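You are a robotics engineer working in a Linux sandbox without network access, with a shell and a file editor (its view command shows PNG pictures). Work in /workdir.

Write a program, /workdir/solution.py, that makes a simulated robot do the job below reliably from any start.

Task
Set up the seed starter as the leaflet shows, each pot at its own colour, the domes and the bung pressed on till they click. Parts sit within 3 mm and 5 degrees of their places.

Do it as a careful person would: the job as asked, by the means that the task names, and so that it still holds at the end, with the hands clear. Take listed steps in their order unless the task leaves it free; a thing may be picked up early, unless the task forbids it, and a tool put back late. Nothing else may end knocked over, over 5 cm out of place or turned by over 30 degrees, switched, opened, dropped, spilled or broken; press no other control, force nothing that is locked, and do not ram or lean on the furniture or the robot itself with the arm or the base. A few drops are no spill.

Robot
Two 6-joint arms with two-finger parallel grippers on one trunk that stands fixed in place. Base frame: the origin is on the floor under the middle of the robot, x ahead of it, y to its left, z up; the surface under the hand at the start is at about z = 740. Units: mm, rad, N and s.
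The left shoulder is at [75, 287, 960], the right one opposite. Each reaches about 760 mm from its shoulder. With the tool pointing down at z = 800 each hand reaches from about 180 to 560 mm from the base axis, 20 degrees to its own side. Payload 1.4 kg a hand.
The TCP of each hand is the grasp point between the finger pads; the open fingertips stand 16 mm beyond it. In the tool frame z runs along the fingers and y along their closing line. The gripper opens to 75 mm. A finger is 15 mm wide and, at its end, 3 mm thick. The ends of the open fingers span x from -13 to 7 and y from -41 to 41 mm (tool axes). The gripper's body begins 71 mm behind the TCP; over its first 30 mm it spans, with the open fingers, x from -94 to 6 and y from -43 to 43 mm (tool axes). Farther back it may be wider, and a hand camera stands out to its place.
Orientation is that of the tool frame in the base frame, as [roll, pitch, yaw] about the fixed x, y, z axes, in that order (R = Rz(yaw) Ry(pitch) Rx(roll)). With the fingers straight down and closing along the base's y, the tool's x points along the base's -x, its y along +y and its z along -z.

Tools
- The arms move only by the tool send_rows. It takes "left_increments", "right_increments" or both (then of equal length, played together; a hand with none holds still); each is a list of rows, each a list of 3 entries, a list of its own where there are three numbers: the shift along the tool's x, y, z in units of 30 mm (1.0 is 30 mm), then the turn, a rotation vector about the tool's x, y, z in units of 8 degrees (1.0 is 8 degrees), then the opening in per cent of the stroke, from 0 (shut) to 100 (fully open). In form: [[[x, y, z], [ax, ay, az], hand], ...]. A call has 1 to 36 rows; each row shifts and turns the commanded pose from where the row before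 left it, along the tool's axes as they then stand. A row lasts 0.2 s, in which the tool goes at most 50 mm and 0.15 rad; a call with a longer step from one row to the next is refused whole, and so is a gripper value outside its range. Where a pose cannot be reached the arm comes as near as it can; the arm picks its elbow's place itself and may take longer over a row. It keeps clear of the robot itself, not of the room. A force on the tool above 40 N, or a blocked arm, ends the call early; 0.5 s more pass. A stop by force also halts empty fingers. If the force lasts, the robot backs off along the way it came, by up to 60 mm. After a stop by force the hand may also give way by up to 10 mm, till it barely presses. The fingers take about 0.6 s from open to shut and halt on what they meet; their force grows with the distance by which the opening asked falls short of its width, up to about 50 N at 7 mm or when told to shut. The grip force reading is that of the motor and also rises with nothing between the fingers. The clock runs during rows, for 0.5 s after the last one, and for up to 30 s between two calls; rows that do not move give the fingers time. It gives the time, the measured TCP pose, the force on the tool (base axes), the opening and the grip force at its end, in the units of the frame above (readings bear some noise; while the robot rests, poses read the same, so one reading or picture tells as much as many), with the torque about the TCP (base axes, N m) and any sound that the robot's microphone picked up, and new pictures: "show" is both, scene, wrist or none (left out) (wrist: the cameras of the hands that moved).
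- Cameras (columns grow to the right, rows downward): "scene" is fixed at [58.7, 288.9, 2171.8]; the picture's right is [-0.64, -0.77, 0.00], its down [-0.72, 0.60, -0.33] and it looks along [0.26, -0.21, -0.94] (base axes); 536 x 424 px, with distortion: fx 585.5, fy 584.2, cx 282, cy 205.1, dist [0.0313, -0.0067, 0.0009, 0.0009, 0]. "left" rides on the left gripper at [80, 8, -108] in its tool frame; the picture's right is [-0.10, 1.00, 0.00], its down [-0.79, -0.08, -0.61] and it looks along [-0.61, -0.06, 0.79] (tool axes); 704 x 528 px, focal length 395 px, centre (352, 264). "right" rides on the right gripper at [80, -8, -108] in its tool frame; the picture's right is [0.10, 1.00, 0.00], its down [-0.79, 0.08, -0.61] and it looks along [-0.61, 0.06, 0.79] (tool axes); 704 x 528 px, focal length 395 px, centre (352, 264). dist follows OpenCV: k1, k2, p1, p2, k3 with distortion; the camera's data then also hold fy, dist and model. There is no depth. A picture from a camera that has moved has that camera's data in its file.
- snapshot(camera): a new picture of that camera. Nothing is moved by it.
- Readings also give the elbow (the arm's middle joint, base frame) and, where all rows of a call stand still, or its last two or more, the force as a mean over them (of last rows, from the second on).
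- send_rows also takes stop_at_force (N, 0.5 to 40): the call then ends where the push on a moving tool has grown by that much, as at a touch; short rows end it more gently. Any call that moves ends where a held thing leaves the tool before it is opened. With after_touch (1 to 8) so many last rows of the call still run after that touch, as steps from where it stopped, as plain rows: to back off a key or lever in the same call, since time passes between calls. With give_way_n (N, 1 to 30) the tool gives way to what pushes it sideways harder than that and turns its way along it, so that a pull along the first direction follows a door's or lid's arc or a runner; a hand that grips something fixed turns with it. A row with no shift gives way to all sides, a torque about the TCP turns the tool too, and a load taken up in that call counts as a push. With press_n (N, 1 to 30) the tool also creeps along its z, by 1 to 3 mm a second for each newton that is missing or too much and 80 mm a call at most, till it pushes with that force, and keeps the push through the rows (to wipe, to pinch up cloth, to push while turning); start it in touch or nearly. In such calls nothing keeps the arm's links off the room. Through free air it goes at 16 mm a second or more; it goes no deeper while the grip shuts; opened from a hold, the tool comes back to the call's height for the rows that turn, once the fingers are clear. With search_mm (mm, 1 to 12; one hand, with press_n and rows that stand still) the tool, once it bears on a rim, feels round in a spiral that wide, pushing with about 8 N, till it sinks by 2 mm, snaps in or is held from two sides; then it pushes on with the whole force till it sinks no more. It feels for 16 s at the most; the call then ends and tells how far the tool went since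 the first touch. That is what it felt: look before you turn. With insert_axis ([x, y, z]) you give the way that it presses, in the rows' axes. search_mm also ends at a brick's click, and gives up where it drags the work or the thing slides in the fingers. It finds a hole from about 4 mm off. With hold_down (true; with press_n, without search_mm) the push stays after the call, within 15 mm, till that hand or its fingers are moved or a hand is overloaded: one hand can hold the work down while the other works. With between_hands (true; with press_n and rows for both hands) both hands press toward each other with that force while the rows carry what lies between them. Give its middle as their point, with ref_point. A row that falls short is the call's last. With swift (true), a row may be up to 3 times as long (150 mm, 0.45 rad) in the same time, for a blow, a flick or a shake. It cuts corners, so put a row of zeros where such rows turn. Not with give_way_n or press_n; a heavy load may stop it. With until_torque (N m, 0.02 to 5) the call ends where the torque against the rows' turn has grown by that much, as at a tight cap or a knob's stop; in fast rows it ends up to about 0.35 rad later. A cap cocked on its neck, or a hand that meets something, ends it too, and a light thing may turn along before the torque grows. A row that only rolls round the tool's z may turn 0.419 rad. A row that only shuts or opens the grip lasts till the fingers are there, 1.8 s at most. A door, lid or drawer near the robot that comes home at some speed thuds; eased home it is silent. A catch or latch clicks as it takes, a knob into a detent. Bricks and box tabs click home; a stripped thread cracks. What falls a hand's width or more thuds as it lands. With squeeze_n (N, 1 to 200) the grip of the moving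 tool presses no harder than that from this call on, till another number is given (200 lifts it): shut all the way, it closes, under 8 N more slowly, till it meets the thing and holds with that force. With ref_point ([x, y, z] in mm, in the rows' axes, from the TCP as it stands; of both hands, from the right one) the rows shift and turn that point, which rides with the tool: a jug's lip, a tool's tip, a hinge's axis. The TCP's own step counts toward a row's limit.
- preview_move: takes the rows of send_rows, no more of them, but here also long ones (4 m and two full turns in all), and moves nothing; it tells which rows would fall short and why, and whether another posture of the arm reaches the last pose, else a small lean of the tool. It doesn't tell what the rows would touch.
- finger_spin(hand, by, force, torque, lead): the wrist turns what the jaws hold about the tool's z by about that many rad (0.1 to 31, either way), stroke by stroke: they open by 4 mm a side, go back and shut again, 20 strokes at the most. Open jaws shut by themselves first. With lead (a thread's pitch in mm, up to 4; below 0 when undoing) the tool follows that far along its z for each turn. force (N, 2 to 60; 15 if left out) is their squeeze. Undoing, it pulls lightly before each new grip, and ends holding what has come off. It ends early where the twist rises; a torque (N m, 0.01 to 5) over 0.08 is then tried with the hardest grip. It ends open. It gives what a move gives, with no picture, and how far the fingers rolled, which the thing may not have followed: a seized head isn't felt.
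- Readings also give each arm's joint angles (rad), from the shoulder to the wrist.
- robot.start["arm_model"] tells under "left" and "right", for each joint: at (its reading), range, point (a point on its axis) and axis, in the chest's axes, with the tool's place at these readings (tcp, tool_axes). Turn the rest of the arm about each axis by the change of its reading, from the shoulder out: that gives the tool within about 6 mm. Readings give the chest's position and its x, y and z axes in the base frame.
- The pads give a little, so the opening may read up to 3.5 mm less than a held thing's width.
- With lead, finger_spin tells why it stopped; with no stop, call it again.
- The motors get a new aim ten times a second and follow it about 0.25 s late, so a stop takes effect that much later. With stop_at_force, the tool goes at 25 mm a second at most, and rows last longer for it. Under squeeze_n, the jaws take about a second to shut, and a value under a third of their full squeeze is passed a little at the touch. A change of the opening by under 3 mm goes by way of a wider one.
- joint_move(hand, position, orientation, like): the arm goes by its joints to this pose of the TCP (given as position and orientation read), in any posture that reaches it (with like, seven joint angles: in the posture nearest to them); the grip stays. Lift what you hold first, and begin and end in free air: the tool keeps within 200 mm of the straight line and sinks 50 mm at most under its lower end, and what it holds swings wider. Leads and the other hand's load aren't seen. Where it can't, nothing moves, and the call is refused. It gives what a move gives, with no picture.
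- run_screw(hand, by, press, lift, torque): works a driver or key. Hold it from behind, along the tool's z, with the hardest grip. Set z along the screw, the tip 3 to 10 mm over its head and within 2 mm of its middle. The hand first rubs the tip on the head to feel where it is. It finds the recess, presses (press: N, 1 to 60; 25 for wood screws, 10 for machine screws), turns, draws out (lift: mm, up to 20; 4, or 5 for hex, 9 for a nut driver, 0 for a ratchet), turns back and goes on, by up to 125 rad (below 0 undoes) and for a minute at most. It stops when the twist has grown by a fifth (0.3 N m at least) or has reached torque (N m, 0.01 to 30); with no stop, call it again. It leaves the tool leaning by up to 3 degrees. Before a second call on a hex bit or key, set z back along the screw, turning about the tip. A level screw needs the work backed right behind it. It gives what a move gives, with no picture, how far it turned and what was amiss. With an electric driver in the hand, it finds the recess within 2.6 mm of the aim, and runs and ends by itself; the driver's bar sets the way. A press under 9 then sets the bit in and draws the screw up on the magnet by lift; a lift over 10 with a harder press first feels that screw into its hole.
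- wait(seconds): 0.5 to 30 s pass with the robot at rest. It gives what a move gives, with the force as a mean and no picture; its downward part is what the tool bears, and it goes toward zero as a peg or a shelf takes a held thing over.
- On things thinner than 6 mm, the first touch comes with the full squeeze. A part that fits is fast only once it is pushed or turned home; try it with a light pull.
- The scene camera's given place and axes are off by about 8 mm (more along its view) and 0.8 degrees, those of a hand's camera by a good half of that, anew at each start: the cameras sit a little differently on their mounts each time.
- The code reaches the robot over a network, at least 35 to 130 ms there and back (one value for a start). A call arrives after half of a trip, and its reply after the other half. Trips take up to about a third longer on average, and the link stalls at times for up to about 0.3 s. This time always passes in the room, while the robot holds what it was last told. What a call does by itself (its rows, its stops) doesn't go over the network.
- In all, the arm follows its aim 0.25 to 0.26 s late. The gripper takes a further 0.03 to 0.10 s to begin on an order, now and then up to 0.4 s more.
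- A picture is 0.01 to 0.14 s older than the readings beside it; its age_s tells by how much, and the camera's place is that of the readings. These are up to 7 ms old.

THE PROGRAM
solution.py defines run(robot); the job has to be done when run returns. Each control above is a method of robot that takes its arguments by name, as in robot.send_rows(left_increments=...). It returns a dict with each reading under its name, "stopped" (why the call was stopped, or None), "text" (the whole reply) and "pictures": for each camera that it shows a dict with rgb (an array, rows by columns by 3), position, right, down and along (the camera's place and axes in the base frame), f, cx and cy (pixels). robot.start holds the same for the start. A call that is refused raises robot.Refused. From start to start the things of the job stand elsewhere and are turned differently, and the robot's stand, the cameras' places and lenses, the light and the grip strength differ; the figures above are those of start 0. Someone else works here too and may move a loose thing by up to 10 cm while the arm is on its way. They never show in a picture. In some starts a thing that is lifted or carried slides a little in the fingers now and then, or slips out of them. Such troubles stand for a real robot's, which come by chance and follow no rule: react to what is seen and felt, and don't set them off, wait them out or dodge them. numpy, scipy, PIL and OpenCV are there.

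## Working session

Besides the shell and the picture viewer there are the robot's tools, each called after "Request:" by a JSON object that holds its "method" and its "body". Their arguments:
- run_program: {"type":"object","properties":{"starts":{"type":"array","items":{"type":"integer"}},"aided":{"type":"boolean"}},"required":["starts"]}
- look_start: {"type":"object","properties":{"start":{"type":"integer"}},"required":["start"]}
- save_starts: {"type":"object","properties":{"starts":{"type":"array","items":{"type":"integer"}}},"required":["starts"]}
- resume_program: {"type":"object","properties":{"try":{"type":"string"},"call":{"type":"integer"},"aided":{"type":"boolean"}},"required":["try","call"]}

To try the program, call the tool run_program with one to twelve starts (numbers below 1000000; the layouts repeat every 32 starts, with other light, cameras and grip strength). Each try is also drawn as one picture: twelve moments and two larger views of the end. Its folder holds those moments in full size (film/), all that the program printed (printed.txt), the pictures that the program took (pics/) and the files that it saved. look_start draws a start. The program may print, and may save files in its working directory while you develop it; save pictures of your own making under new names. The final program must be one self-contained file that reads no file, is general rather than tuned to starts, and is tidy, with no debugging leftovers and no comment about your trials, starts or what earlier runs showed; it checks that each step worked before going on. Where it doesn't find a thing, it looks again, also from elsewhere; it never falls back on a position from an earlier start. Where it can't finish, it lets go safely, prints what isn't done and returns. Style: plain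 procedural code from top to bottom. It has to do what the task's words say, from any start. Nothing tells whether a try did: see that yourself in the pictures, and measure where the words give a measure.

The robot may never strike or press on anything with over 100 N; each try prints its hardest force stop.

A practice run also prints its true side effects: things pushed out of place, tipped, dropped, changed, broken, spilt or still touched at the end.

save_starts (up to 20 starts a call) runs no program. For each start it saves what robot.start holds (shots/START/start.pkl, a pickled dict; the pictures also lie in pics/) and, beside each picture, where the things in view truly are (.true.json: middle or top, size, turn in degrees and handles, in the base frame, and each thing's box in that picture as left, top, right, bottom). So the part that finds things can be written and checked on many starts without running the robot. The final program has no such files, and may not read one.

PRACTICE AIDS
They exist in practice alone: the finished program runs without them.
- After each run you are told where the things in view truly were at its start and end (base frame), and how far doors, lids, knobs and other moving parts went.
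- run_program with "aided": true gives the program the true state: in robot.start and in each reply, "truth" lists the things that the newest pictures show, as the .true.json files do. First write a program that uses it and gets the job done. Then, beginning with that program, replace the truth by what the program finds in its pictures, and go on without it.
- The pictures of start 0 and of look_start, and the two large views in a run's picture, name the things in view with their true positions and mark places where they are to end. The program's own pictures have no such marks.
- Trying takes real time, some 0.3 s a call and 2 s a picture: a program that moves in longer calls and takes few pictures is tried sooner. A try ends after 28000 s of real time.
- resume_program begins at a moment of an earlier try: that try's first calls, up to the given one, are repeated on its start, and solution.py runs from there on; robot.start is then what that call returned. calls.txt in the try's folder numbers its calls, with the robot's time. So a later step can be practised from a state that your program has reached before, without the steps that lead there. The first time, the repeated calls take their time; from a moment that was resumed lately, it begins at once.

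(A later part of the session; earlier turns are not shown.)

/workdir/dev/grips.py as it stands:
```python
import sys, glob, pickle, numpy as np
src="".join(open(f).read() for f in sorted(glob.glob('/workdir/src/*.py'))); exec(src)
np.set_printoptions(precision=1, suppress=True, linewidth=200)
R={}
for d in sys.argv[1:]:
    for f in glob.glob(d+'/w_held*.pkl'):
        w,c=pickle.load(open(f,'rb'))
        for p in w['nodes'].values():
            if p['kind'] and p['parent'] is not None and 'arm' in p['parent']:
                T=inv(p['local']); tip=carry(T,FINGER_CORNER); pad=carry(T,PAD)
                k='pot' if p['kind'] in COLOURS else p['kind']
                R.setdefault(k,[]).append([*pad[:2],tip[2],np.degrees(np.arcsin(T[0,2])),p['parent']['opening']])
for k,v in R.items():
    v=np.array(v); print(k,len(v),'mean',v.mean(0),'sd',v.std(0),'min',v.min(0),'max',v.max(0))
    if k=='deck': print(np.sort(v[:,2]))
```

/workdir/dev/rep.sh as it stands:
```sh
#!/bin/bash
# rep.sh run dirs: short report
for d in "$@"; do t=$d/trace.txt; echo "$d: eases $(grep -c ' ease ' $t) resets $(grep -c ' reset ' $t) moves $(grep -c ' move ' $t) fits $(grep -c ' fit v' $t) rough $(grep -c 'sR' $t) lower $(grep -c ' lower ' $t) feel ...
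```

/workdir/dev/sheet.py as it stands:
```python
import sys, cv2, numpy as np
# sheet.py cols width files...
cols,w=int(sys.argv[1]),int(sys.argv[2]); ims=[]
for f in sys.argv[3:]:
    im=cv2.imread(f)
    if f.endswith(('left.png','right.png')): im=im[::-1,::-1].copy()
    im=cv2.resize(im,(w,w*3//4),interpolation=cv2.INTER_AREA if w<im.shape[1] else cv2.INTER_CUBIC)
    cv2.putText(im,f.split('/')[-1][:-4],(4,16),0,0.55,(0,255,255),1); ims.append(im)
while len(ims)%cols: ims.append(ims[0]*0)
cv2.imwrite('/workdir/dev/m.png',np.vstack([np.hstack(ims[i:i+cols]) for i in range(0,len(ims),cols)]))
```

Request:
{"method": "run_program", "body": {"starts": [23,27,25,8,21,24,30,32,33,34], "aided": true}}

```text
start 23: the program ran to its end; ended at 729 s after 401 calls; force stops 0; side effects: none; picture: runs/033_start23/film.png
truly, at the start (base frame, mm): seed starter trough middle [531.0, 53.0, 768.0], turned -94.0 degrees; water level float middle [448.0, -189.0, 787.0], turned -94.0 degrees; seed starter deck middle [595.0, 384.0, 762.0], turned -86.0 degrees; purple starter pot middle [478.0, 286.0, 772.0], turned -86.0 degrees; compost block middle [535.0, -154.0, 782.0], turned -94.0 degrees; orange starter pot middle [466.0, 466.0, 772.0], turned -86.0 degrees; compost block middle [530.0, -239.0, 782.0], turned -44.0 degrees; blue starter pot middle [472.0, 376.0, 772.0], turned -86.0 degrees; compost block middle [525.0, -324.0, 782.0], turned 6.0 degrees; seedling dome middle [623.0, -160.0, 780.0], turned -94.0 degrees; seedling dome middle [618.0, -245.0, 780.0], turned -94.0 degrees; seedling dome middle [612.0, -330.0, 780.0], turned -94.0 degrees; filler bung middle [442.0, -279.0, 761.0], turned -94.0 degrees; orange t-shirt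 middle [271.0, 611.0, 751.0], its own corners (two of the hem, then the upper outer ends) [[390.0, 635.0, 753.0], [388.0, 570.0, 749.0], [302.0, 541.0, 749.0], [303.0, 684.0, 751.0]], the middle of its top edge [396.0, 614.0, 748.0], 27% lying open; seed pot board middle [544.0, 381.0, 744.0], turned -86.0 degrees; seed dome board middle [530.0, -239.0, 747.0], turned -94.0 degrees
truly, at the end (base frame, mm): seed starter trough middle [531.0, 53.0, 768.0], turned -94.0 degrees; water level float middle [545.0, -53.0, 787.0], turned -74.0 degrees; seed starter deck middle [531.0, 53.0, 802.0], turned -93.0 degrees; purple starter pot middle [529.0, 148.0, 788.0], turned -137.0 degrees; compost block middle [529.0, 148.0, 802.0], turned -78.0 degrees; orange starter pot middle [524.0, 83.0, 788.0], turned -149.0 degrees; compost block middle [524.0, 84.0, 802.0], turned -16.0 degrees; blue starter pot middle [521.0, 18.0, 788.0], turned -140.0 degrees; compost block middle [522.0, 18.0, 802.0], turned 33.0 degrees; seedling dome middle [529.0, 148.0, 830.0], turned -62.0 degrees; seedling dome middle [524.0, 83.0, 830.0], turned -66.0 degrees; seedling dome middle [521.0, 18.0, 830.0], turned -58.0 degrees; filler bung middle [497.0, -50.0, 799.0], turned -47.0 degrees; orange t-shirt middle [271.0, 611.0, 751.0], its own corners (two of the hem, then the upper outer ends) [[390.0, 635.0, 753.0], [388.0, 570.0, 749.0], [302.0, 541.0, 749.0], [303.0, 684.0, 751.0]], the middle of its top edge [396.0, 614.0, 748.0], 27% lying open; seed pot board middle [544.0, 381.0, 744.0], turned -86.0 degrees; seed dome board middle [530.0, -239.0, 747.0], turned -94.0 degrees
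399 The seed starter is set up.
401 real time 823

start 27: the program ran to its end; ended at 712 s after 393 calls; force stops 0; side effects: none; picture: runs/033_start27/film.png
truly, at the start (base frame, mm): seed starter trough middle [525.0, 52.0, 768.0], turned -90.0 degrees; water level float middle [437.0, -189.0, 787.0], turned -90.0 degrees; seed starter deck middle [586.0, 369.0, 762.0], turned -89.0 degrees; purple starter pot middle [463.0, 277.0, 772.0], turned -89.0 degrees; compost block middle [522.0, -149.0, 782.0], turned -90.0 degrees; orange starter pot middle [461.0, 457.0, 772.0], turned -89.0 degrees; compost block middle [522.0, -234.0, 782.0], turned -40.0 degrees; blue starter pot middle [462.0, 367.0, 772.0], turned -89.0 degrees; compost block middle [521.0, -319.0, 782.0], turned 10.0 degrees; seedling dome middle [610.0, -150.0, 780.0], turned -90.0 degrees; seedling dome middle [610.0, -235.0, 780.0], turned -90.0 degrees; seedling dome middle [609.0, -320.0, 780.0], turned -90.0 degrees; filler bung middle [436.0, -279.0, 761.0], turned -90.0 degrees; orange t-shirt middle [271.0, 611.0, 751.0], its own corners (two of the hem, then the upper outer ends) [[390.0, 635.0, 753.0], [388.0, 570.0, 749.0], [302.0, 541.0, 749.0], [303.0, 684.0, 751.0]], the middle of its top edge [396.0, 614.0, 748.0], 27% lying open; seed pot board middle [534.0, 368.0, 744.0], turned -89.0 degrees
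truly, at the end (base frame, mm): seed starter trough middle [525.0, 52.0, 768.0], turned -90.0 degrees; water level float middle [544.0, -53.0, 787.0], turned -80.0 degrees; seed starter deck middle [526.0, 52.0, 802.0], turned -90.0 degrees; purple starter pot middle [518.0, 147.0, 788.0], turned -134.0 degrees; compost block middle [518.0, 146.0, 802.0], turned -68.0 degrees; orange starter pot middle [517.0, 80.0, 788.0], turned -148.0 degrees; compost block middle [517.0, 80.0, 802.0], turned -8.0 degrees; blue starter pot middle [518.0, 16.0, 788.0], turned -154.0 degrees; compost block middle [518.0, 15.0, 802.0], turned 26.0 degrees; seedling dome middle [518.0, 147.0, 830.0], turned -60.0 degrees; seedling dome middle [517.0, 80.0, 830.0], turned -58.0 degrees; seedling dome middle [518.0, 16.0, 830.0], turned -79.0 degrees; filler bung middle [498.0, -53.0, 799.0], turned -47.0 degrees; orange t-shirt middle [271.0, 611.0, 751.0], its own corners (two of the hem, then the upper outer ends) [[390.0, 635.0, 753.0], [388.0, 570.0, 749.0], [302.0, 541.0, 749.0], [303.0, 684.0, 751.0]], the middle of its top edge [396.0, 614.0, 748.0], 27% lying open; seed pot board middle [534.0, 368.0, 744.0], turned -89.0 degrees; seed dome board middle [522.0, -234.0, 747.0], turned -90.0 degrees
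391 The seed starter is set up.
393 real time 799

start 25: the program ran to its end; ended at 764 s after 435 calls; force stops 0; side effects: none; picture: runs/033_start25/film.png
truly, at the start (base frame, mm): seed starter trough middle [534.0, 52.0, 768.0], turned -91.0 degrees; water level float middle [445.0, -193.0, 787.0], turned -92.0 degrees; seed starter deck middle [560.0, 350.0, 762.0], turned -92.0 degrees; purple starter pot middle [433.0, 265.0, 772.0], turned -92.0 degrees; compost block middle [531.0, -156.0, 782.0], turned -92.0 degrees; orange starter pot middle [440.0, 445.0, 772.0], turned -92.0 degrees; compost block middle [528.0, -241.0, 782.0], turned -42.0 degrees; blue starter pot middle [437.0, 355.0, 772.0], turned -92.0 degrees; compost block middle [525.0, -326.0, 782.0], turned 8.0 degrees; seedling dome middle [619.0, -159.0, 780.0], turned -92.0 degrees; seedling dome middle [616.0, -244.0, 780.0], turned -92.0 degrees; seedling dome middle [613.0, -329.0, 780.0], turned -92.0 degrees; filler bung middle [442.0, -283.0, 761.0], turned -92.0 degrees; seed dome board middle [528.0, -241.0, 747.0], turned -92.0 degrees; seed pot board middle [509.0, 352.0, 744.0], turned -92.0 degrees
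truly, at the end (base frame, mm): seed starter trough middle [534.0, 52.0, 768.0], turned -91.0 degrees; water level float middle [552.0, -54.0, 787.0], turned -82.0 degrees; seed starter deck middle [535.0, 51.0, 802.0], turned -91.0 degrees; purple starter pot middle [529.0, 146.0, 788.0], turned -131.0 degrees; compost block middle [529.0, 145.0, 802.0], turned -60.0 degrees; orange starter pot middle [526.0, 80.0, 788.0], turned -136.0 degrees; compost block middle [526.0, 81.0, 802.0], turned -17.0 degrees; blue starter pot middle [527.0, 14.0, 788.0], turned -131.0 degrees; compost block middle [527.0, 13.0, 802.0], turned 47.0 degrees; seedling dome middle [529.0, 146.0, 830.0], turned -58.0 degrees; seedling dome middle [526.0, 80.0, 830.0], turned -53.0 degrees; seedling dome middle [527.0, 14.0, 830.0], turned -53.0 degrees; filler bung middle [505.0, -54.0, 799.0], turned -39.0 degrees; seed pot board middle [509.0, 352.0, 744.0], turned -92.0 degrees; seed dome board middle [528.0, -241.0, 747.0], turned -92.0 degrees
54 TRUTH deck [536.0, 332.0, 762.0] tilt 0 yaw -92.0 off by 32
56 Trying again: the deck is not where it was.
72 Trying again: the fingers missed the deck.
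83 Trying again: the deck is not where it was.
433 The seed starter is set up.
435 real time 834

start 8: the program ran to its end; ended at 711 s after 401 calls; force stops 0; side effects: none; picture: runs/033_start8/film.png
truly, at the start (base frame, mm): seed starter trough middle [524.0, 67.0, 768.0], turned -93.0 degrees; water level float middle [450.0, -185.0, 787.0], turned -90.0 degrees; seed starter deck middle [587.0, 365.0, 762.0], turned -90.0 degrees; purple starter pot middle [463.0, 275.0, 772.0], turned -90.0 degrees; compost block middle [535.0, -145.0, 782.0], turned -90.0 degrees; orange starter pot middle [463.0, 455.0, 772.0], turned -90.0 degrees; compost block middle [535.0, -230.0, 782.0], turned -40.0 degrees; blue starter pot middle [463.0, 365.0, 772.0], turned -90.0 degrees; compost block middle [535.0, -315.0, 782.0], turned 10.0 degrees; seedling dome middle [623.0, -145.0, 780.0], turned -90.0 degrees; seedling dome middle [623.0, -230.0, 780.0], turned -90.0 degrees; seedling dome middle [623.0, -315.0, 780.0], turned -90.0 degrees; filler bung middle [450.0, -275.0, 761.0], turned -90.0 degrees; orange t-shirt middle [271.0, 611.0, 751.0], its own corners (two of the hem, then the upper outer ends) [[390.0, 635.0, 753.0], [388.0, 570.0, 749.0], [302.0, 541.0, 749.0], [303.0, 684.0, 751.0]], the middle of its top edge [396.0, 614.0, 748.0], 27% lying open; seed dome board middle [535.0, -230.0, 747.0], turned -90.0 degrees; seed pot board middle [535.0, 365.0, 744.0], turned -90.0 degrees
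truly, at the end (base frame, mm): seed starter trough middle [524.0, 67.0, 768.0], turned -93.0 degrees; water level float middle [538.0, -39.0, 787.0], turned -77.0 degrees; seed starter deck middle [524.0, 67.0, 802.0], turned -93.0 degrees; purple starter pot middle [521.0, 163.0, 788.0], turned -163.0 degrees; compost block middle [522.0, 163.0, 802.0], turned -79.0 degrees; orange starter pot middle [518.0, 97.0, 788.0], turned -144.0 degrees; compost block middle [518.0, 98.0, 802.0], turned -20.0 degrees; blue starter pot middle [515.0, 30.0, 788.0], turned -132.0 degrees; compost block middle [515.0, 29.0, 802.0], turned 44.0 degrees; seedling dome middle [521.0, 163.0, 830.0], turned -81.0 degrees; seedling dome middle [518.0, 97.0, 830.0], turned -55.0 degrees; seedling dome middle [515.0, 30.0, 830.0], turned -49.0 degrees; filler bung middle [490.0, -37.0, 799.0], turned -43.0 degrees; orange t-shirt middle [271.0, 611.0, 751.0], its own corners (two of the hem, then the upper outer ends) [[390.0, 635.0, 753.0], [388.0, 570.0, 749.0], [302.0, 541.0, 749.0], [303.0, 684.0, 751.0]], the middle of its top edge [396.0, 614.0, 748.0], 27% lying open; seed pot board middle [535.0, 365.0, 744.0], turned -90.0 degrees; seed dome board middle [535.0, -230.0, 747.0], turned -90.0 degrees
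399 The seed starter is set up.
401 real time 771

start 21: the program ran to its end; ended at 708 s after 401 calls; force stops 0; side effects: none; picture: runs/033_start21/film.png
truly, at the start (base frame, mm): seed starter trough middle [552.0, 67.0, 768.0], turned -88.0 degrees; water level float middle [450.0, -185.0, 787.0], turned -90.0 degrees; seed starter deck middle [583.0, 365.0, 762.0], turned -90.0 degrees; purple starter pot middle [459.0, 274.0, 772.0], turned -90.0 degrees; compost block middle [535.0, -145.0, 782.0], turned -90.0 degrees; orange starter pot middle [459.0, 454.0, 772.0], turned -90.0 degrees; compost block middle [535.0, -230.0, 782.0], turned -40.0 degrees; blue starter pot middle [459.0, 364.0, 772.0], turned -90.0 degrees; compost block middle [535.0, -315.0, 782.0], turned 10.0 degrees; seedling dome middle [623.0, -145.0, 780.0], turned -90.0 degrees; seedling dome middle [623.0, -230.0, 780.0], turned -90.0 degrees; seedling dome middle [623.0, -315.0, 780.0], turned -90.0 degrees; filler bung middle [450.0, -275.0, 761.0], turned -90.0 degrees; seed pot board middle [531.0, 365.0, 744.0], turned -90.0 degrees; seed dome board middle [535.0, -230.0, 747.0], turned -90.0 degrees
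truly, at the end (base frame, mm): seed starter trough middle [552.0, 67.0, 768.0], turned -88.0 degrees; water level float middle [575.0, -38.0, 787.0], turned -79.0 degrees; seed starter deck middle [552.0, 66.0, 802.0], turned -88.0 degrees; purple starter pot middle [541.0, 161.0, 788.0], turned -132.0 degrees; compost block middle [540.0, 161.0, 802.0], turned -55.0 degrees; orange starter pot middle [544.0, 95.0, 788.0], turned -141.0 degrees; compost block middle [542.0, 96.0, 802.0], turned -15.0 degrees; blue starter pot middle [546.0, 28.0, 788.0], turned -129.0 degrees; compost block middle [545.0, 28.0, 802.0], turned 50.0 degrees; seedling dome middle [541.0, 161.0, 830.0], turned -62.0 degrees; seedling dome middle [544.0, 95.0, 830.0], turned -57.0 degrees; seedling dome middle [546.0, 28.0, 830.0], turned -51.0 degrees; filler bung middle [528.0, -40.0, 799.0], turned -44.0 degrees; orange t-shirt middle [271.0, 611.0, 751.0], its own corners (two of the hem, then the upper outer ends) [[390.0, 635.0, 753.0], [388.0, 570.0, 749.0], [302.0, 541.0, 749.0], [303.0, 684.0, 751.0]], the middle of its top edge [396.0, 614.0, 748.0], 27% lying open; seed pot board middle [531.0, 365.0, 744.0], turned -90.0 degrees; seed dome board middle [535.0, -230.0, 747.0], turned -90.0 degrees
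399 The seed starter is set up.
401 real time 736

start 24: the program ran to its end; ended at 742 s after 398 calls; force stops 0; side effects: none; picture: runs/033_start24/film.png
truly, at the start (base frame, mm): seed starter trough middle [533.0, 66.0, 768.0], turned -93.0 degrees; water level float middle [450.0, -185.0, 787.0], turned -90.0 degrees; seed starter deck middle [588.0, 374.0, 762.0], turned -90.0 degrees; purple starter pot middle [463.0, 285.0, 772.0], turned -90.0 degrees; compost block middle [535.0, -145.0, 782.0], turned -90.0 degrees; orange starter pot middle [464.0, 465.0, 772.0], turned -90.0 degrees; compost block middle [535.0, -230.0, 782.0], turned -40.0 degrees; blue starter pot middle [464.0, 375.0, 772.0], turned -90.0 degrees; compost block middle [535.0, -315.0, 782.0], turned 10.0 degrees; seedling dome middle [623.0, -145.0, 780.0], turned -90.0 degrees; seedling dome middle [623.0, -230.0, 780.0], turned -90.0 degrees; seedling dome middle [623.0, -315.0, 780.0], turned -90.0 degrees; filler bung middle [450.0, -275.0, 761.0], turned -90.0 degrees; seed pot board middle [536.0, 374.0, 744.0], turned -90.0 degrees; seed dome board middle [535.0, -230.0, 747.0], turned -90.0 degrees
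truly, at the end (base frame, mm): seed starter trough middle [533.0, 66.0, 768.0], turned -93.0 degrees; water level float middle [548.0, -40.0, 787.0], turned -77.0 degrees; seed starter deck middle [532.0, 65.0, 802.0], turned -93.0 degrees; purple starter pot middle [529.0, 160.0, 788.0], turned -140.0 degrees; compost block middle [530.0, 160.0, 802.0], turned -85.0 degrees; orange starter pot middle [525.0, 95.0, 788.0], turned -151.0 degrees; compost block middle [525.0, 94.0, 802.0], turned -14.0 degrees; blue starter pot middle [521.0, 28.0, 788.0], turned -135.0 degrees; compost block middle [522.0, 28.0, 802.0], turned 36.0 degrees; seedling dome middle [529.0, 160.0, 830.0], turned -69.0 degrees; seedling dome middle [525.0, 95.0, 830.0], turned -57.0 degrees; seedling dome middle [521.0, 28.0, 830.0], turned -55.0 degrees; filler bung middle [499.0, -38.0, 799.0], turned -43.0 degrees; orange t-shirt middle [271.0, 611.0, 751.0], its own corners (two of the hem, then the upper outer ends) [[390.0, 635.0, 753.0], [388.0, 570.0, 749.0], [302.0, 541.0, 749.0], [303.0, 684.0, 751.0]], the middle of its top edge [396.0, 614.0, 748.0], 27% lying open; seed pot board middle [536.0, 374.0, 744.0], turned -90.0 degrees; seed dome board middle [535.0, -230.0, 747.0], turned -90.0 degrees
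396 The seed starter is set up.
398 real time 795

start 30: the program ran to its end; ended at 729 s after 399 calls; force stops 0; side effects: none; picture: runs/033_start30/film.png
truly, at the start (base frame, mm): seed starter trough middle [549.0, 59.0, 768.0], turned -96.0 degrees; water level float middle [450.0, -185.0, 787.0], turned -90.0 degrees; seed starter deck middle [572.0, 371.0, 762.0], turned -91.0 degrees; purple starter pot middle [447.0, 283.0, 772.0], turned -91.0 degrees; compost block middle [535.0, -145.0, 782.0], turned -90.0 degrees; orange starter pot middle [450.0, 463.0, 772.0], turned -91.0 degrees; compost block middle [535.0, -230.0, 782.0], turned -40.0 degrees; blue starter pot middle [448.0, 373.0, 772.0], turned -91.0 degrees; compost block middle [535.0, -315.0, 782.0], turned 10.0 degrees; seedling dome middle [623.0, -145.0, 780.0], turned -90.0 degrees; seedling dome middle [623.0, -230.0, 780.0], turned -90.0 degrees; seedling dome middle [623.0, -315.0, 780.0], turned -90.0 degrees; filler bung middle [450.0, -275.0, 761.0], turned -90.0 degrees; seed dome board middle [535.0, -230.0, 747.0], turned -90.0 degrees
truly, at the end (base frame, mm): seed starter trough middle [549.0, 59.0, 768.0], turned -96.0 degrees; water level float middle [557.0, -47.0, 787.0], turned -80.0 degrees; seed starter deck middle [550.0, 58.0, 802.0], turned -96.0 degrees; purple starter pot middle [551.0, 154.0, 788.0], turned -139.0 degrees; compost block middle [551.0, 154.0, 802.0], turned -65.0 degrees; orange starter pot middle [545.0, 88.0, 788.0], turned -155.0 degrees; compost block middle [544.0, 88.0, 802.0], turned -1.0 degrees; blue starter pot middle [538.0, 21.0, 788.0], turned -143.0 degrees; compost block middle [538.0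, 21.0, 802.0], turned 44.0 degrees; seedling dome middle [551.0, 154.0, 830.0], turned -63.0 degrees; seedling dome middle [545.0, 88.0, 830.0], turned -59.0 degrees; seedling dome middle [538.0, 21.0, 830.0], turned -55.0 degrees; filler bung middle [511.0, -43.0, 799.0], turned -48.0 degrees; orange t-shirt middle [271.0, 611.0, 751.0], its own corners (two of the hem, then the upper outer ends) [[390.0, 635.0, 753.0], [388.0, 570.0, 749.0], [302.0, 541.0, 749.0], [303.0, 684.0, 751.0]], the middle of its top edge [396.0, 614.0, 748.0], 27% lying open; seed pot board middle [520.0, 372.0, 744.0], turned -91.0 degrees; seed dome board middle [535.0, -230.0, 747.0], turned -90.0 degrees
167 TRUTH block [470.0, -153.0, 782.0] tilt 0 yaw -95.0 off by 67
168 Trying again: the block is not where it was.
397 The seed starter is set up.
399 real time 779

start 32: the program ran to its end; ended at 618 s after 299 calls; force stops 0; side effects: none; picture: runs/033_start32/film.png
truly, at the start (base frame, mm): seed starter trough middle [559.0, 57.0, 768.0], turned -94.0 degrees; water level float middle [440.0, -189.0, 787.0], turned -92.0 degrees; seed starter deck middle [561.0, 360.0, 762.0], turned -89.0 degrees; purple starter pot middle [438.0, 268.0, 772.0], turned -89.0 degrees; compost block middle [526.0, -151.0, 782.0], turned -92.0 degrees; orange starter pot middle [436.0, 448.0, 772.0], turned -89.0 degrees; compost block middle [524.0, -236.0, 782.0], turned -42.0 degrees; blue starter pot middle [437.0, 358.0, 772.0], turned -89.0 degrees; compost block middle [521.0, -321.0, 782.0], turned 8.0 degrees; seedling dome middle [614.0, -154.0, 780.0], turned -92.0 degrees; seedling dome middle [612.0, -239.0, 780.0], turned -92.0 degrees; seedling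 dome middle [609.0, -324.0, 780.0], turned -92.0 degrees; filler bung middle [438.0, -279.0, 761.0], turned -92.0 degrees; seed pot board middle [509.0, 359.0, 744.0], turned -89.0 degrees; seed dome board middle [524.0, -236.0, 747.0], turned -92.0 degrees
truly, at the end (base frame, mm): seed starter trough middle [559.0, 57.0, 768.0], turned -94.0 degrees; water level float middle [576.0, -13.0, 787.0], turned -79.0 degrees; seed starter deck middle [550.0, 353.0, 762.0], turned -90.0 degrees; purple starter pot middle [438.0, 268.0, 772.0], turned -89.0 degrees; compost block middle [526.0, -151.0, 782.0], turned -92.0 degrees; orange starter pot middle [436.0, 448.0, 772.0], turned -89.0 degrees; compost block middle [524.0, -236.0, 782.0], turned -42.0 degrees; blue starter pot middle [437.0, 358.0, 772.0], turned -89.0 degrees; compost block middle [521.0, -321.0, 782.0], turned 8.0 degrees; seedling dome middle [614.0, -154.0, 780.0], turned -92.0 degrees; seedling dome middle [612.0, -239.0, 780.0], turned -92.0 degrees; seedling dome middle [609.0, -324.0, 780.0], turned -92.0 degrees; filler bung middle [438.0, -279.0, 761.0], turned -92.0 degrees; seed pot board middle [509.0, 359.0, 744.0], turned -89.0 degrees; seed dome board middle [524.0, -236.0, 747.0], turned -92.0 degrees
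23 TRUTH trough [559.0, 57.0, 768.0] tilt 0 yaw -94.0 off by 999
50 Trying again: the float is not down in its seat.
99 Trying again: the deck is not down in its seat.
134 Trying again: the deck is not down in its seat.
178 Trying again: the deck is not down in its seat.
197 Trying again: the deck is not down in its seat.
234 Trying again: the deck is not down in its seat.
252 Trying again: the deck is not down in its seat.
289 Trying again: the deck is not down in its seat.
289 Stopped: the deck could not be put in. Not done: deck, pots, blocks, domes, bung.
299 real time 690

start 33: the program ran to its end; ended at 774 s after 410 calls; force stops 0; side effects: none; picture: runs/033_start33/film.png
truly, at the start (base frame, mm): seed starter trough middle [531.0, 50.0, 768.0], turned -89.0 degrees; water level float middle [450.0, -185.0, 787.0], turned -90.0 degrees; seed starter deck middle [571.0, 349.0, 762.0], turned -91.0 degrees; purple starter pot middle [446.0, 261.0, 772.0], turned -91.0 degrees; compost block middle [535.0, -145.0, 782.0], turned -90.0 degrees; orange starter pot middle [449.0, 441.0, 772.0], turned -91.0 degrees; compost block middle [535.0, -230.0, 782.0], turned -40.0 degrees; blue starter pot middle [447.0, 351.0, 772.0], turned -91.0 degrees; compost block middle [535.0, -315.0, 782.0], turned 10.0 degrees; seedling dome middle [623.0, -145.0, 780.0], turned -90.0 degrees; seedling dome middle [623.0, -230.0, 780.0], turned -90.0 degrees; seedling dome middle [623.0, -315.0, 780.0], turned -90.0 degrees; filler bung middle [450.0, -275.0, 761.0], turned -90.0 degrees; seed dome board middle [535.0, -230.0, 747.0], turned -90.0 degrees; seed pot board middle [519.0, 350.0, 744.0], turned -91.0 degrees
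truly, at the end (base frame, mm): seed starter trough middle [531.0, 50.0, 768.0], turned -89.0 degrees; water level float middle [553.0, -54.0, 787.0], turned -80.0 degrees; seed starter deck middle [531.0, 49.0, 802.0], turned -89.0 degrees; purple starter pot middle [521.0, 144.0, 788.0], turned -132.0 degrees; compost block middle [522.0, 145.0, 802.0], turned -61.0 degrees; orange starter pot middle [521.0, 78.0, 788.0], turned -138.0 degrees; compost block middle [521.0, 78.0, 802.0], turned 4.0 degrees; blue starter pot middle [524.0, 13.0, 788.0], turned -128.0 degrees; compost block middle [524.0, 14.0, 802.0], turned 50.0 degrees; seedling dome middle [521.0, 144.0, 830.0], turned -61.0 degrees; seedling dome middle [521.0, 78.0, 830.0], turned -53.0 degrees; seedling dome middle [524.0, 13.0, 830.0], turned -53.0 degrees; filler bung middle [505.0, -56.0, 799.0], turned -39.0 degrees; orange t-shirt middle [271.0, 611.0, 751.0], its own corners (two of the hem, then the upper outer ends) [[390.0, 635.0, 753.0], [388.0, 570.0, 749.0], [302.0, 541.0, 749.0], [303.0, 684.0, 751.0]], the middle of its top edge [396.0, 614.0, 748.0], 27% lying open; seed pot board middle [519.0, 350.0, 744.0], turned -91.0 degrees; seed dome board middle [535.0, -230.0, 747.0], turned -90.0 degrees
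407 The seed starter is set up.
410 real time 846

start 34: the program ran to its end; ended at 732 s after 394 calls; force stops 0; side effects: none; picture: runs/033_start34/film.png
truly, at the start (base frame, mm): seed starter trough middle [549.0, 70.0, 768.0], turned -91.0 degrees; water level float middle [450.0, -185.0, 787.0], turned -90.0 degrees; seed starter deck middle [597.0, 387.0, 762.0], turned -86.0 degrees; purple starter pot middle [480.0, 289.0, 772.0], turned -86.0 degrees; compost block middle [535.0, -145.0, 782.0], turned -90.0 degrees; orange starter pot middle [467.0, 468.0, 772.0], turned -86.0 degrees; compost block middle [535.0, -230.0, 782.0], turned -40.0 degrees; blue starter pot middle [474.0, 379.0, 772.0], turned -86.0 degrees; compost block middle [535.0, -315.0, 782.0], turned 10.0 degrees; seedling dome middle [623.0, -145.0, 780.0], turned -90.0 degrees; seedling dome middle [623.0, -230.0, 780.0], turned -90.0 degrees; seedling dome middle [623.0, -315.0, 780.0], turned -90.0 degrees; filler bung middle [450.0, -275.0, 761.0], turned -90.0 degrees; orange t-shirt middle [271.0, 611.0, 751.0], its own corners (two of the hem, then the upper outer ends) [[390.0, 635.0, 753.0], [388.0, 570.0, 749.0], [302.0, 541.0, 749.0], [303.0, 684.0, 751.0]], the middle of its top edge [396.0, 614.0, 748.0], 27% lying open; seed pot board middle [545.0, 384.0, 744.0], turned -86.0 degrees; seed dome board middle [535.0, -230.0, 747.0], turned -90.0 degrees
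truly, at the end (base frame, mm): seed starter trough middle [549.0, 70.0, 768.0], turned -91.0 degrees; water level float middle [567.0, -36.0, 787.0], turned -70.0 degrees; seed starter deck middle [549.0, 69.0, 802.0], turned -91.0 degrees; purple starter pot middle [542.0, 165.0, 788.0], turned -117.0 degrees; compost block middle [543.0, 165.0, 802.0], turned -82.0 degrees; orange starter pot middle [541.0, 99.0, 788.0], turned -139.0 degrees; compost block middle [541.0, 99.0, 802.0], turned -11.0 degrees; blue starter pot middle [541.0, 32.0, 788.0], turned -128.0 degrees; compost block middle [541.0, 32.0, 802.0], turned 49.0 degrees; seedling dome middle [542.0, 165.0, 830.0], turned -52.0 degrees; seedling dome middle [541.0, 99.0, 830.0], turned -55.0 degrees; seedling dome middle [541.0, 32.0, 830.0], turned -54.0 degrees; filler bung middle [519.0, -35.0, 799.0], turned -35.0 degrees; orange t-shirt middle [271.0, 611.0, 751.0], its own corners (two of the hem, then the upper outer ends) [[390.0, 635.0, 753.0], [388.0, 570.0, 749.0], [302.0, 541.0, 749.0], [303.0, 684.0, 751.0]], the middle of its top edge [396.0, 614.0, 748.0], 27% lying open; seed pot board middle [545.0, 384.0, 744.0], turned -86.0 degrees; seed dome board middle [535.0, -230.0, 747.0], turned -90.0 degrees
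392 The seed starter is set up.
394 real time 874
```

```bash
cd /workdir; sed -n 1,75p runs/033_start32/trace.txt | cut -c1-260; ls runs/033_start32 | grep "^v0[0-5]" | tr '\n' ' '
```

```text
 1 reset left 
 2 move left [330. 130. 900.] err [ 0.6 -1.   0.8] [-0.  -0.1  0.1] elb 1.48
  fit v003_left 0.0s left finger 1:0.95/44/2.4 left finger -1:1.00/44/2.4
 4 move left [270. 450. 970.] err [-0.3  0.6 -0.1] [-0.   0.4  0.2] elb 1.81
 5 reset right 
 6 move right [ 330. -130.  900.] err [-0.8  0.6  1.1] [0.2 0.3 0. ] elb 1.48
  fit v007_right 0.0s right finger 1:1.00/44/4.3 right finger -1:0.84/44/4.3
 8 move right [ 270. -450.  970.] err [-1.2  0.4 -0.8] [ 0.4  0.2 -0.1] elb 1.82
 10 move left [394. 314. 973.] err [ 0.3 -0.4  0.4] [ 0.  -0.1 -0.1] elb 1.66
  fit v011_left 1.4sR 
  find_in bung 0.1s [500.   0. 748.] True 0.0 0 0.0 -> [500.   0. 748.] True 0.00 share 0.00 
  find_in block 3 0.1s [500.   0. 748.] True 0.0 0 0.0 -> [500.   0. 748.] True 0.00 share 0.00 
  find_in dome 2 0.1s [500.   0. 748.] True 0.0 0 0.0 -> [500.   0. 748.] True 0.00 share 0.00 
  find_in dome 3 0.1s [500.   0. 748.] True 0.0 0 0.0 -> [500.   0. 748.] True 0.00 share 0.00 
  find_in float 0.2s [500.   0. 748.] True 0.0 0 0.0 -> [500.   0. 748.] True 0.00 share 0.00 
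 12 move left [403. 158. 973.] err [-0.8  0.2  0.5] [ 0.  -0.  -0.1] elb 1.42
  fit v013_left 0.4s trough:0.00/42/4.8
  find_in bung 0.1s [500.   0. 748.] True 0.0 0 0.0 -> [500.   0. 748.] True 0.00 share 0.00 
  find_in block 3 0.3s [500.   0. 748.] True 0.0 0 0.0 -> [ 523.7 -146.6  748.7] False 0.92 share 1.00 FOUND
  find_in dome 2 0.3s [500.   0. 748.] True 0.0 0 0.0 -> [500.   0. 748.] True 0.00 share 0.00 
  find_in dome 3 0.2s [500.   0. 748.] True 0.0 0 0.0 -> [500.   0. 748.] True 0.00 share 0.00 
  find_in float 0.2s [500.   0. 748.] True 0.0 0 0.0 -> [ 439.3 -190.   744.4] False 0.93 share 1.00 FOUND
 14 move left [270. 450. 970.] err [ 0.1 -0.1 -1.4] [-0.   0.3 -0. ] elb 1.79
 15 move right [ 395. -256.  973.] err [ 0.6 -0.2  0.2] [-0.1 -0.3 -0. ] elb 1.65
  fit v016_right 1.1sR trough:0.03/99/7.4 deck:0.06/8/10.3
  find_in bung 0.1s [500.   0. 748.] True 0.0 0 0.0 -> [500.   0. 748.] True 0.00 share 0.00 
  find_in dome 2 0.1s [500.   0. 748.] True 0.0 0 0.0 -> [ 612.  -235.9  747.3] False 0.84 share 0.85 FOUND
  find_in dome 3 0.1s [500.   0. 748.] True 0.0 0 0.0 -> [ 608.4 -321.1  748.6] False 0.81 share 0.62 FOUND
 17 move right [413. -77. 973.] err [-0.2  0.5  0.9] [ 0.4 -0.1  0. ] elb 1.22
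  fit v018_right 0.5s 
  find_in bung 0.2s [500.   0. 748.] True 0.0 0 0.0 -> [500.   0. 748.] True 0.00 share 0.00 
 19 move right [ 270. -450.  970.] err [-0.7 -0.6 -0.7] [0.  0.3 0. ] elb 1.83
 20 move right [ 261. -229.  973.] err [ 0.7  0.2 -0.1] [0.  0.  0.2] elb 2.10
  fit v021_right 0.5s 
  find_in trough 0.5s [ 315.1 -186.9  748. ] True 0.0 0 0.0 -> [ 315.1 -186.9  748. ] True 0.00 share 0.00 
  find_in bung 0.1s [500.   0. 748.] True 0.0 0 0.0 -> [ 435.7 -275.9  748.6] False 0.87 share 1.00 FOUND
 22 move right [ 291. -276.  973.] err [ 0.6  0.6 -0.1] [ 0.3  0.3 -0.2] elb 2.02
TRUTH trough [559.0, 57.0, 768.0] tilt 0 yaw -94.0 off by 999
  fit v023_right 0.5s deck:0.34/34/1.9
  find_in trough 0.6s [ 315.1 -186.9  748. ] True 0.0 0 0.0 -> [ 315.1 -186.9  748. ] True 0.00 share 0.00 
 24 move right [ 255. -173.  973.] err [ 0.3 -0.  -1.2] [-0.1 -0.   0.1] elb 2.03
  fit v025_right 0.3s deck:0.37/36/2.0
  find_in trough 0.6s [ 315.1 -186.9  748. ] True 0.0 0 0.0 -> [562.8  92.7 737. ] False 0.81 share 0.53 FOUND
  vs truth: trough [ 3.8 35.7 -3. ] tilt 0.0/0 yaw 0.2; deck [-3.5  4.3 -0.1] tilt 0.0/0 yaw -0.1; purple [-3.1  4.1 -0. ] tilt 0.0/0; orange [-4.   4.2  0. ] tilt 0.0/0; blue [-3.6  4.2  0. ] tilt 0.0/0; bung [-2.4  2.7  0.4] tilt 0.0/0; block 1 [-0.9  2.5  0
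 26 move left [458. 375. 937.] err [ 1.  -0.2  1.7] [-0.1 -0.4 -0.5] elb 1.37
  fit v027_left 0.3s trough:0.49/116/5.8
===== float on trough
== checkpoint at27 call 27 time 61.9 real 64
 grip float right lean 37 yaw 0.29 0.1s
 28 move right [ 387. -202.  893.] err [1.5 0.1 0.5] [ 0.1 -0.3 -0.1] elb 2.33
 29 move left [453. 105. 928.] err [ 0.1 -0.6  1.5] [-0.2 -0.2  0.1] elb 1.60
  fit v030_right 0.4s trough:0.64/182/1.5 deck:0.51/19/2.7
 31 move right [ 433. -188.  861.] err [ 0.  -1.2  0.1] [ 0.1 -0.2 -0.2] elb 2.22
  fit v032_right 0.3s trough:0.59/168/1.6 deck:0.43/2/2.0
 33 ease right [ 0.1 -0.1 51.7] -> [ 0.6 -0.1  0.8] [ 0.3 -0.4 -0.2] .++-.+ F [0.8, 0.5, 1.5]
  fit v034_right 0.2s trough:0.51/121/0.6
 36 set_grip 0 F [0.1, 0.6, 0.6] open 6.7 gf 50.0 elb 2.30 dz -0.1
 37 move right [ 433. -188.  840.] err [ 0.5 -0.1  0.1] [ 0.2 -0.5 -0.1] elb 2.26
  fit v038_right 1.0sR trough:0.57/182/1.0 block 1:0.52/48/0.7 float:0.94/69/1.8
  held float change [ 1.8 -0.   0.1] [ 0.2  0.1 -0. ] open 6.7 
== checkpoint held38 call 38 time 81.8 real 86
 40 reset right [  3.   24.8 -33.2  23.   -4.6  -8. ]
 40 move right [568. -13. 891.] err [0.1 0.6 5. ] [ 0.7 -0.6 -0.1] elb 1.05
  fit v041_right 0.6sR trough:0.63/157/2.4 deck:0.54/38/1.6 float:0.91/69/0.1
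  fit v042_left 1.1sR trough:0.62/187/3.5 dome 1:0.52/110/4.0 float:0.89/35/2.8
  held float change [ 0.1 -0.  -0. ] [0.  0.2 0. ] open 6.7 
 43 move right [568. -13. 841.] err [ 1.2 -0.6  1.9] [ 0.2 -0.2 -0.2] elb 1.16
 44 ease float [-1.  -1.7 14.9] -> [1.9 0.8 2. ] [ 0.3  0.5 -0.6] .+.-.+ F [-1.4, -1.2, 0.8]
  fit v045_right 0.4sR trough:0.52/222/1.1 float:0.98/62/0.3
  fit v046_left 1.1sR trough:0.70/174/0.6 block 1:0.53/23/0.7 dome 1:0.37/80/0.6 float:0.81/37/1.1
  find_in dome 1 0.2s [ 612.4 -151.4  747.8] False 0.37 80 0.72 -> [ 612.4 -151.4  747.8] False 0.37 share 0.72 
  held float change [-0.5  0.   0.1] [-0.2 -0.   0. ] open 6.7 
 47 lower 13.3 moved [-2.2 -0.4 -9.4] dq [ 1.5 16.2  2.7 -6.8  0.5 -0.1] F [-0.2, -0.6, 1.4]
 48 feel 5 [ 1.6  1.6 11.2] -> [-5.5 -3.5  0.9] F [-2.0, -0.4, 1.3]
  fit v049_right 0.6sR trough:0.47/227/1.1 deck:0.48/10/1.1 float:1.00/36/0.4
v003_left.jpg v007_right.jpg v011_left.jpg v013_left.jpg v016_right.jpg v018_right.jpg v021_right.jpg v023_right.jpg v025_right.jpg v027_left.jpg v030_right.jpg v032_right.jpg v034_right.jpg v038_right.jpg v041_right.jpg v042_left.jpg v045_right.jpg v046_left.jpg v049_right.jpg v050_left.jpg v052_right.jpg v053_left.jpg v056_right.jpg v057_left.jpg 
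```

```bash
cd /workdir; grep -n -m1 -B5 -A45 "Trying" runs/033_start25/trace.txt | cut -c1-230; grep -n SLID runs/033*/trace.txt | cut -c1-200; dev/rep.sh runs/033*; python3 dev/grips.py runs/033*
```

```text
67-TRUTH deck [536.0, 332.0, 762.0] tilt 0 yaw -92.0 off by 32
68- 54 move left [521. 349. 815.] err [ 0.7 -0.3 -0. ] [-0.2 -0.1  0. ] elb 1.60
69- 55 move right [ 410. -142.  967.] err [0.  0.8 4.2] [ 0.4 -0.5  0.1] elb 1.80
70-  fit v056_left 0.5sR trough:0.64/85/4.6 deck:0.09/524/4.0
71-  find_in deck 0.2s [562.  351.4 748. ] False 0.09 524 0.93 -> [535.  267.8 748.4] False 0.62 share 0.68 FOUND
72:Trying again: the deck is not where it was.
73- grip deck left lean 22 yaw -0.04 0.2s
74- 58 move left [493. 265. 815.] err [-0.6  0.7 -0.1] [ 0.1 -0.   0.1] elb 1.77
75-  fit v059_left 0.8sR trough:0.73/110/2.1 deck:0.57/388/2.1
76- 60 move left [524. 264. 783.] err [ 1.5 -0.1  2.8] [ 0.  -0.2 -0.1] elb 1.63
77-  fit v061_left 0.6sR trough:0.73/76/1.2
78- 62 ease left [ 1.4  0.3 20.5] -> [ 3.8 -0.2  5.9] [-0.1 -0.2  0.1] .+.--. F [-5.9, 0.8, 4.1]
79- 63 ease left [ 3.8 -0.2  5.9] -> [3.9 0.  6.1] [-0.  -0.2  0.1] ..-+.. F [-4.9, 0.7, 4.5]
80- 64 ease left [3.9 0.  6.1] -> [ 4.2 -0.   6.1] [-0.   0.   0.1] .+-+.. F [-4.9, 1.0, 4.2]
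81- 65 ease left [ 4.2 -0.   6.1] -> [ 4.2 -0.6  6.2] [-0.   0.3  0. ] .+-+.. F [-5.6, 0.7, 4.9]
82-  fit v066_left 0.5sR trough:0.67/60/1.0 deck:0.57/310/0.7
83- 67 ease left [ 4.  -0.7  6.3] -> [ 4.3 -0.6  6.5] [ 0.   0.5 -0. ] ..-+.. F [-2.7, 0.7, 3.2]
84- 68 ease left [ 4.3 -0.6  6.5] -> [ 4.2 -0.5  6.7] [ 0.1  0.5 -0. ] ...++. F [1.1, 0.2, 4.4]
85- 69 ease left [ 4.2 -0.5  6.7] -> [ 4.2 -0.3  6.7] [0.1 0.5 0. ] ...... F [-0.1, 0.7, 4.0]
86- 70 ease left [ 4.2 -0.3  6.7] -> [4.3 0.9 6.3] [0.  0.6 0.1] -+-.-- F [-4.2, 1.3, 4.4]
87- 72 set_grip 0 F [-2.1, -1.0, -0.7] open 0.0 gf 36.7 elb 1.60 dz -0.3
88-Trying again: the fingers missed the deck.
89- 74 set_grip 15.0 F [-1.8, -1.0, -0.1] open 15.0 gf 0.1 elb 1.60 dz -0.3
90- grip deck left lean 22 yaw -0.04 0.3s
91- 75 move left [494. 265. 815.] err [-0.6 -0.9  0.2] [-0.1  0.2 -0. ] elb 1.76
92-  fit v076_left 0.7sR trough:0.76/111/0.8 deck:0.54/391/0.6
93- 77 move left [524. 264. 783.] err [-0.8  0.4  0.6] [-0.1 -0.1  0.1] elb 1.64
94-  fit v078_left 0.5sR trough:0.72/75/3.0 deck:0.56/351/2.6
95- 79 ease left [-1.1 -2.  17.7] -> [ 1.3 -0.9  5.5] [-0.1 -0.1  0.1] -+.-++ F [-2.6, -0.6, 3.3]
96- 80 ease left [ 1.3 -0.9  5.5] -> [ 1.1 -1.3  5.7] [-0.1 -0.  -0.1] ..-+-- F [-4.1, 0.2, 2.6]
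97- 81 ease left [ 1.1 -1.3  5.7] -> [ 3.4 -0.5  5.5] [-0.2 -0.6  0. ] -.+--. F [-3.2, -1.7, 3.1]
98- 82 ease left [ 3.4 -0.5  5.5] -> [ 3.8 -0.8  5.5] [-0.2 -0.7 -0.2] ...-.- F [-0.7, -0.7, 4.5]
99-  fit v083_left 0.4sR trough:0.68/60/1.2 deck:0.49/303/0.9
100-Trying again: the deck is not where it was.
101- 85 move left [410. 276. 973.] err [0.2 0.3 0.3] [-0.1 -0.4  0.2] elb 1.61
102-  fit v086_left 0.2s trough:0.91/206/0.5 float:0.87/52/0.8
103-  find_in deck 0.6s [535.7 267.3 748. ] True 0.49 303 0.52 -> [539.  333.2 748.1] False 0.97 share 0.93 FOUND
104- grip deck left lean 22 yaw -0.02 0.1s
105- 87 move left [497. 330. 815.] err [-0.4  1.  -0.7] [-0.2 -0.   0.1] elb 1.75
106-  fit v088_left 0.2s trough:0.72/109/1.5
107- 89 move left [527. 330. 783.] err [0.3 1.5 1.3] [-0.2  0.1  0. ] elb 1.61
108-  fit v090_left 0.2s trough:0.95/55/1.1
109- 91 ease left [ 0.2  2.5 18.9] -> [0.6 0.  0.9] [-0.2  0.7  0.1] ++--++ F [-0.2, 0.2, 0.5]
110-  fit v092_left 0.2s trough:0.88/49/0.3
111- 94 set_grip 0 F [0.0, 0.2, -1.6] open 15.4 gf 52.1 elb 1.61 dz 0.1
112- 95 move left [528. 330. 796.] err [-1.5 -0.4 -2.2] [-0.  0. -0.] elb 1.59
113-  fit v096_left 0.2s trough:0.96/49/1.5 deck:0.94/428/1.1
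114-  held deck change [0.4 0.8 0.4] [-0.   0.  -0.2] open 15.4 
115-== checkpoint held96 call 96 time 169.9 real 191
116- 97 move left [523.  48. 867.] err [-1.1 -0.1  2.5] [ 0.1 -0.1  0. ] elb 0.95
117-  fit v098_left 0.2s trough:0.96/55/1.8 block 1:0.07/11/2.5 float:0.28/16/2.0 deck:0.90/428/0.1
runs/033_start21: eases 81 resets 28 moves 94 fits 120 rough 33 lower 16 feel 3 slid 0 found 2 maxseat 4.3 4.7 
runs/033_start23: eases 78 resets 27 moves 93 fits 120 rough 33 lower 16 feel 4 slid 0 found 0 maxseat 3.1 3.7 
runs/033_start24: eases 77 resets 24 moves 94 fits 121 rough 33 lower 16 feel 6 slid 0 found 0 maxseat 3.2 3.6 
runs/033_start25: eases 96 resets 25 moves 99 fits 128 rough 30 lower 16 feel 4 slid 0 found 2 maxseat 3.3 4.1 
runs/033_start27: eases 81 resets 16 moves 94 fits 120 rough 25 lower 16 feel 6 slid 0 found 0 maxseat 4.1 4.1 
runs/033_start30: eases 86 resets 13 moves 97 fits 123 rough 23 lower 16 feel 3 slid 0 found 1 maxseat 2.8 3.7 
runs/033_start32: eases 54 resets 16 moves 57 fits 105 rough 57 lower 23 feel 23 slid 0 found 6 maxseat 11.3 13.7 
runs/033_start33: eases 93 resets 17 moves 94 fits 121 rough 30 lower 16 feel 7 slid 0 found 0 maxseat 3.1 4.1 
runs/033_start34: eases 77 resets 18 moves 93 fits 120 rough 28 lower 16 feel 7 slid 0 found 0 maxseat 3.3 3.7 
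runs/033_start8: eases 78 resets 28 moves 93 fits 120 rough 29 lower 16 feel 5 slid 0 found 0 maxseat 3.4 3.8 
pot 27 mean [ 0.2 -0.1 37.  19.1 48.3] sd [0.5 0.2 0.7 4.7 0.3] min [-0.9 -0.7 35.6 13.7 47.8] max [ 1.2  0.2 38.2 29.7 48.8]
block 27 mean [ 1.2  0.1 40.5 38.6 39.2] sd [0.8 0.1 0.6 9.4 0.1] min [-0.8 -0.1 39.3 21.3 39. ] max [ 2.7  0.3 42.  53.7 39.4]
bung 9 mean [-0.3  0.  13.2 18.3 22.2] sd [0.6 0.  0.5 2.7 0.1] min [-1.5 -0.  12.4 14.5 22. ] max [ 0.3  0.  13.8 23.1 22.3]
dome 27 mean [ 0.4 -0.  51.9 42.1 14.2] sd [0.8 0.1 0.9 7.8 0.1] min [-0.9 -0.2 50.4 26.9 13.9] max [ 2.2  0.2 53.5 55.  14.4]
float 11 mean [ 0.2 -0.2 45.2 28.5  6.7] sd [1.1 0.2 0.5 5.5 0.1] min [-1.2 -0.4 44.4 20.3  6.5] max [ 1.7  0.1 45.9 37.8  6.8]
deck 16 mean [-7.4 -4.   0.8 22.9 15.4] sd [1.  0.2 0.6 2.2 0.1] min [-9.  -4.7 -0.2 18.6 15.4] max [-5.8 -3.8  2.1 25.1 15.6]
[-0.2  0.3  0.3  0.4  0.4  0.4  0.5  0.5  0.6  0.6  0.7  0.9  1.3  1.6  1.7  2.1]
```

```bash
cd /workdir; ls runs/033_start32/pics | head -20 | tr '\n' ' '; python3 dev/sheet.py 3 620 $(ls runs/033_start32/pics/*scene.png | head -2) runs/033_start32/v013_left.jpg runs/033_start32/v018_right.jpg runs/033_start32/v025_right.jpg runs/033_start32/v045_right.jpg; cat dev/replay.py
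```

```text
000_left.json 000_left.png 000_right.json 000_right.png 000_scene.json 000_scene.png 003_left.json 003_left.png 008_right.json 008_right.png 011_scene.json 011_scene.png 013_left.json 013_left.png 016_left.json 016_left.png 020_right.json 020_right.png 023_right.json 023_right.png # replay.py run_dir : replays a try offline with its own solution.py and stores the state before each fit
import sys, os, pickle, json, glob, cv2, numpy as np, importlib.util
d=os.path.abspath(sys.argv[1]); tag=os.path.basename(d); n=int(tag.split('start')[1])
log=pickle.load(open(d+'/log.pkl','rb'))
def pic(f):
    p=json.load(open(f[:-4]+'.json')); p['rgb']=cv2.imread(f)[...,::-1].copy(); p['file']=f; return p
pics={c:sorted(glob.glob(f'{d}/pics/*_{c}.png'))[1:] for c in ('left','right','scene')}
class R:
    class Refused(Exception): pass
    def __init__(s): s.start=pickle.load(open(f'/workdir/shots/{n}/start.pkl','rb')); s.i=0
    def __getattr__(s,name):
        def call(**k):
            nm,kk,r=log[s.i]; s.i+=1
            assert nm==name and kk.get('show')==k.get('show'),(s.i,nm,name)
            r=dict(r); r['pictures']={}
            c='scene' if name=='snapshot' else ('left' if 'left_increments' in k else 'right') if k.get('show') else None
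            if c: r['pictures'][c]=s.last=pic(pics[c].pop(0))
            return r
        return call
os.makedirs('/tmp/replay/'+tag,exist_ok=True); os.chdir('/tmp/replay/'+tag)
src=open(d+'/solution.py').read(); M={}; exec(src,M)
robot=R(); f0=M['_fit']
def fit(world,view,groups,*a,**k):
    if not a and not k and groups[0] and groups[0][0]['kind']:
        rb=world.pop('robot'); 
        sh={x:nd['shape'] for x,nd in world['nodes'].items() if nd['kind']}
        for x in sh: world['nodes'][x]['shape']=None
        pickle.dump((world,robot.last['file'],view['node']['name'],[[x['name'] for x in g] for g in groups]),open(f'/tmp/fits/{tag}_{robot.i:03d}_{len(groups[0])}.pkl','wb'))
        world['robot']=rb
        for x in sh: world['nodes'][x]['shape']=sh[x]
    return f0(world,view,groups,*a,**k)
M['fit']=fit
M['run'](robot)
```

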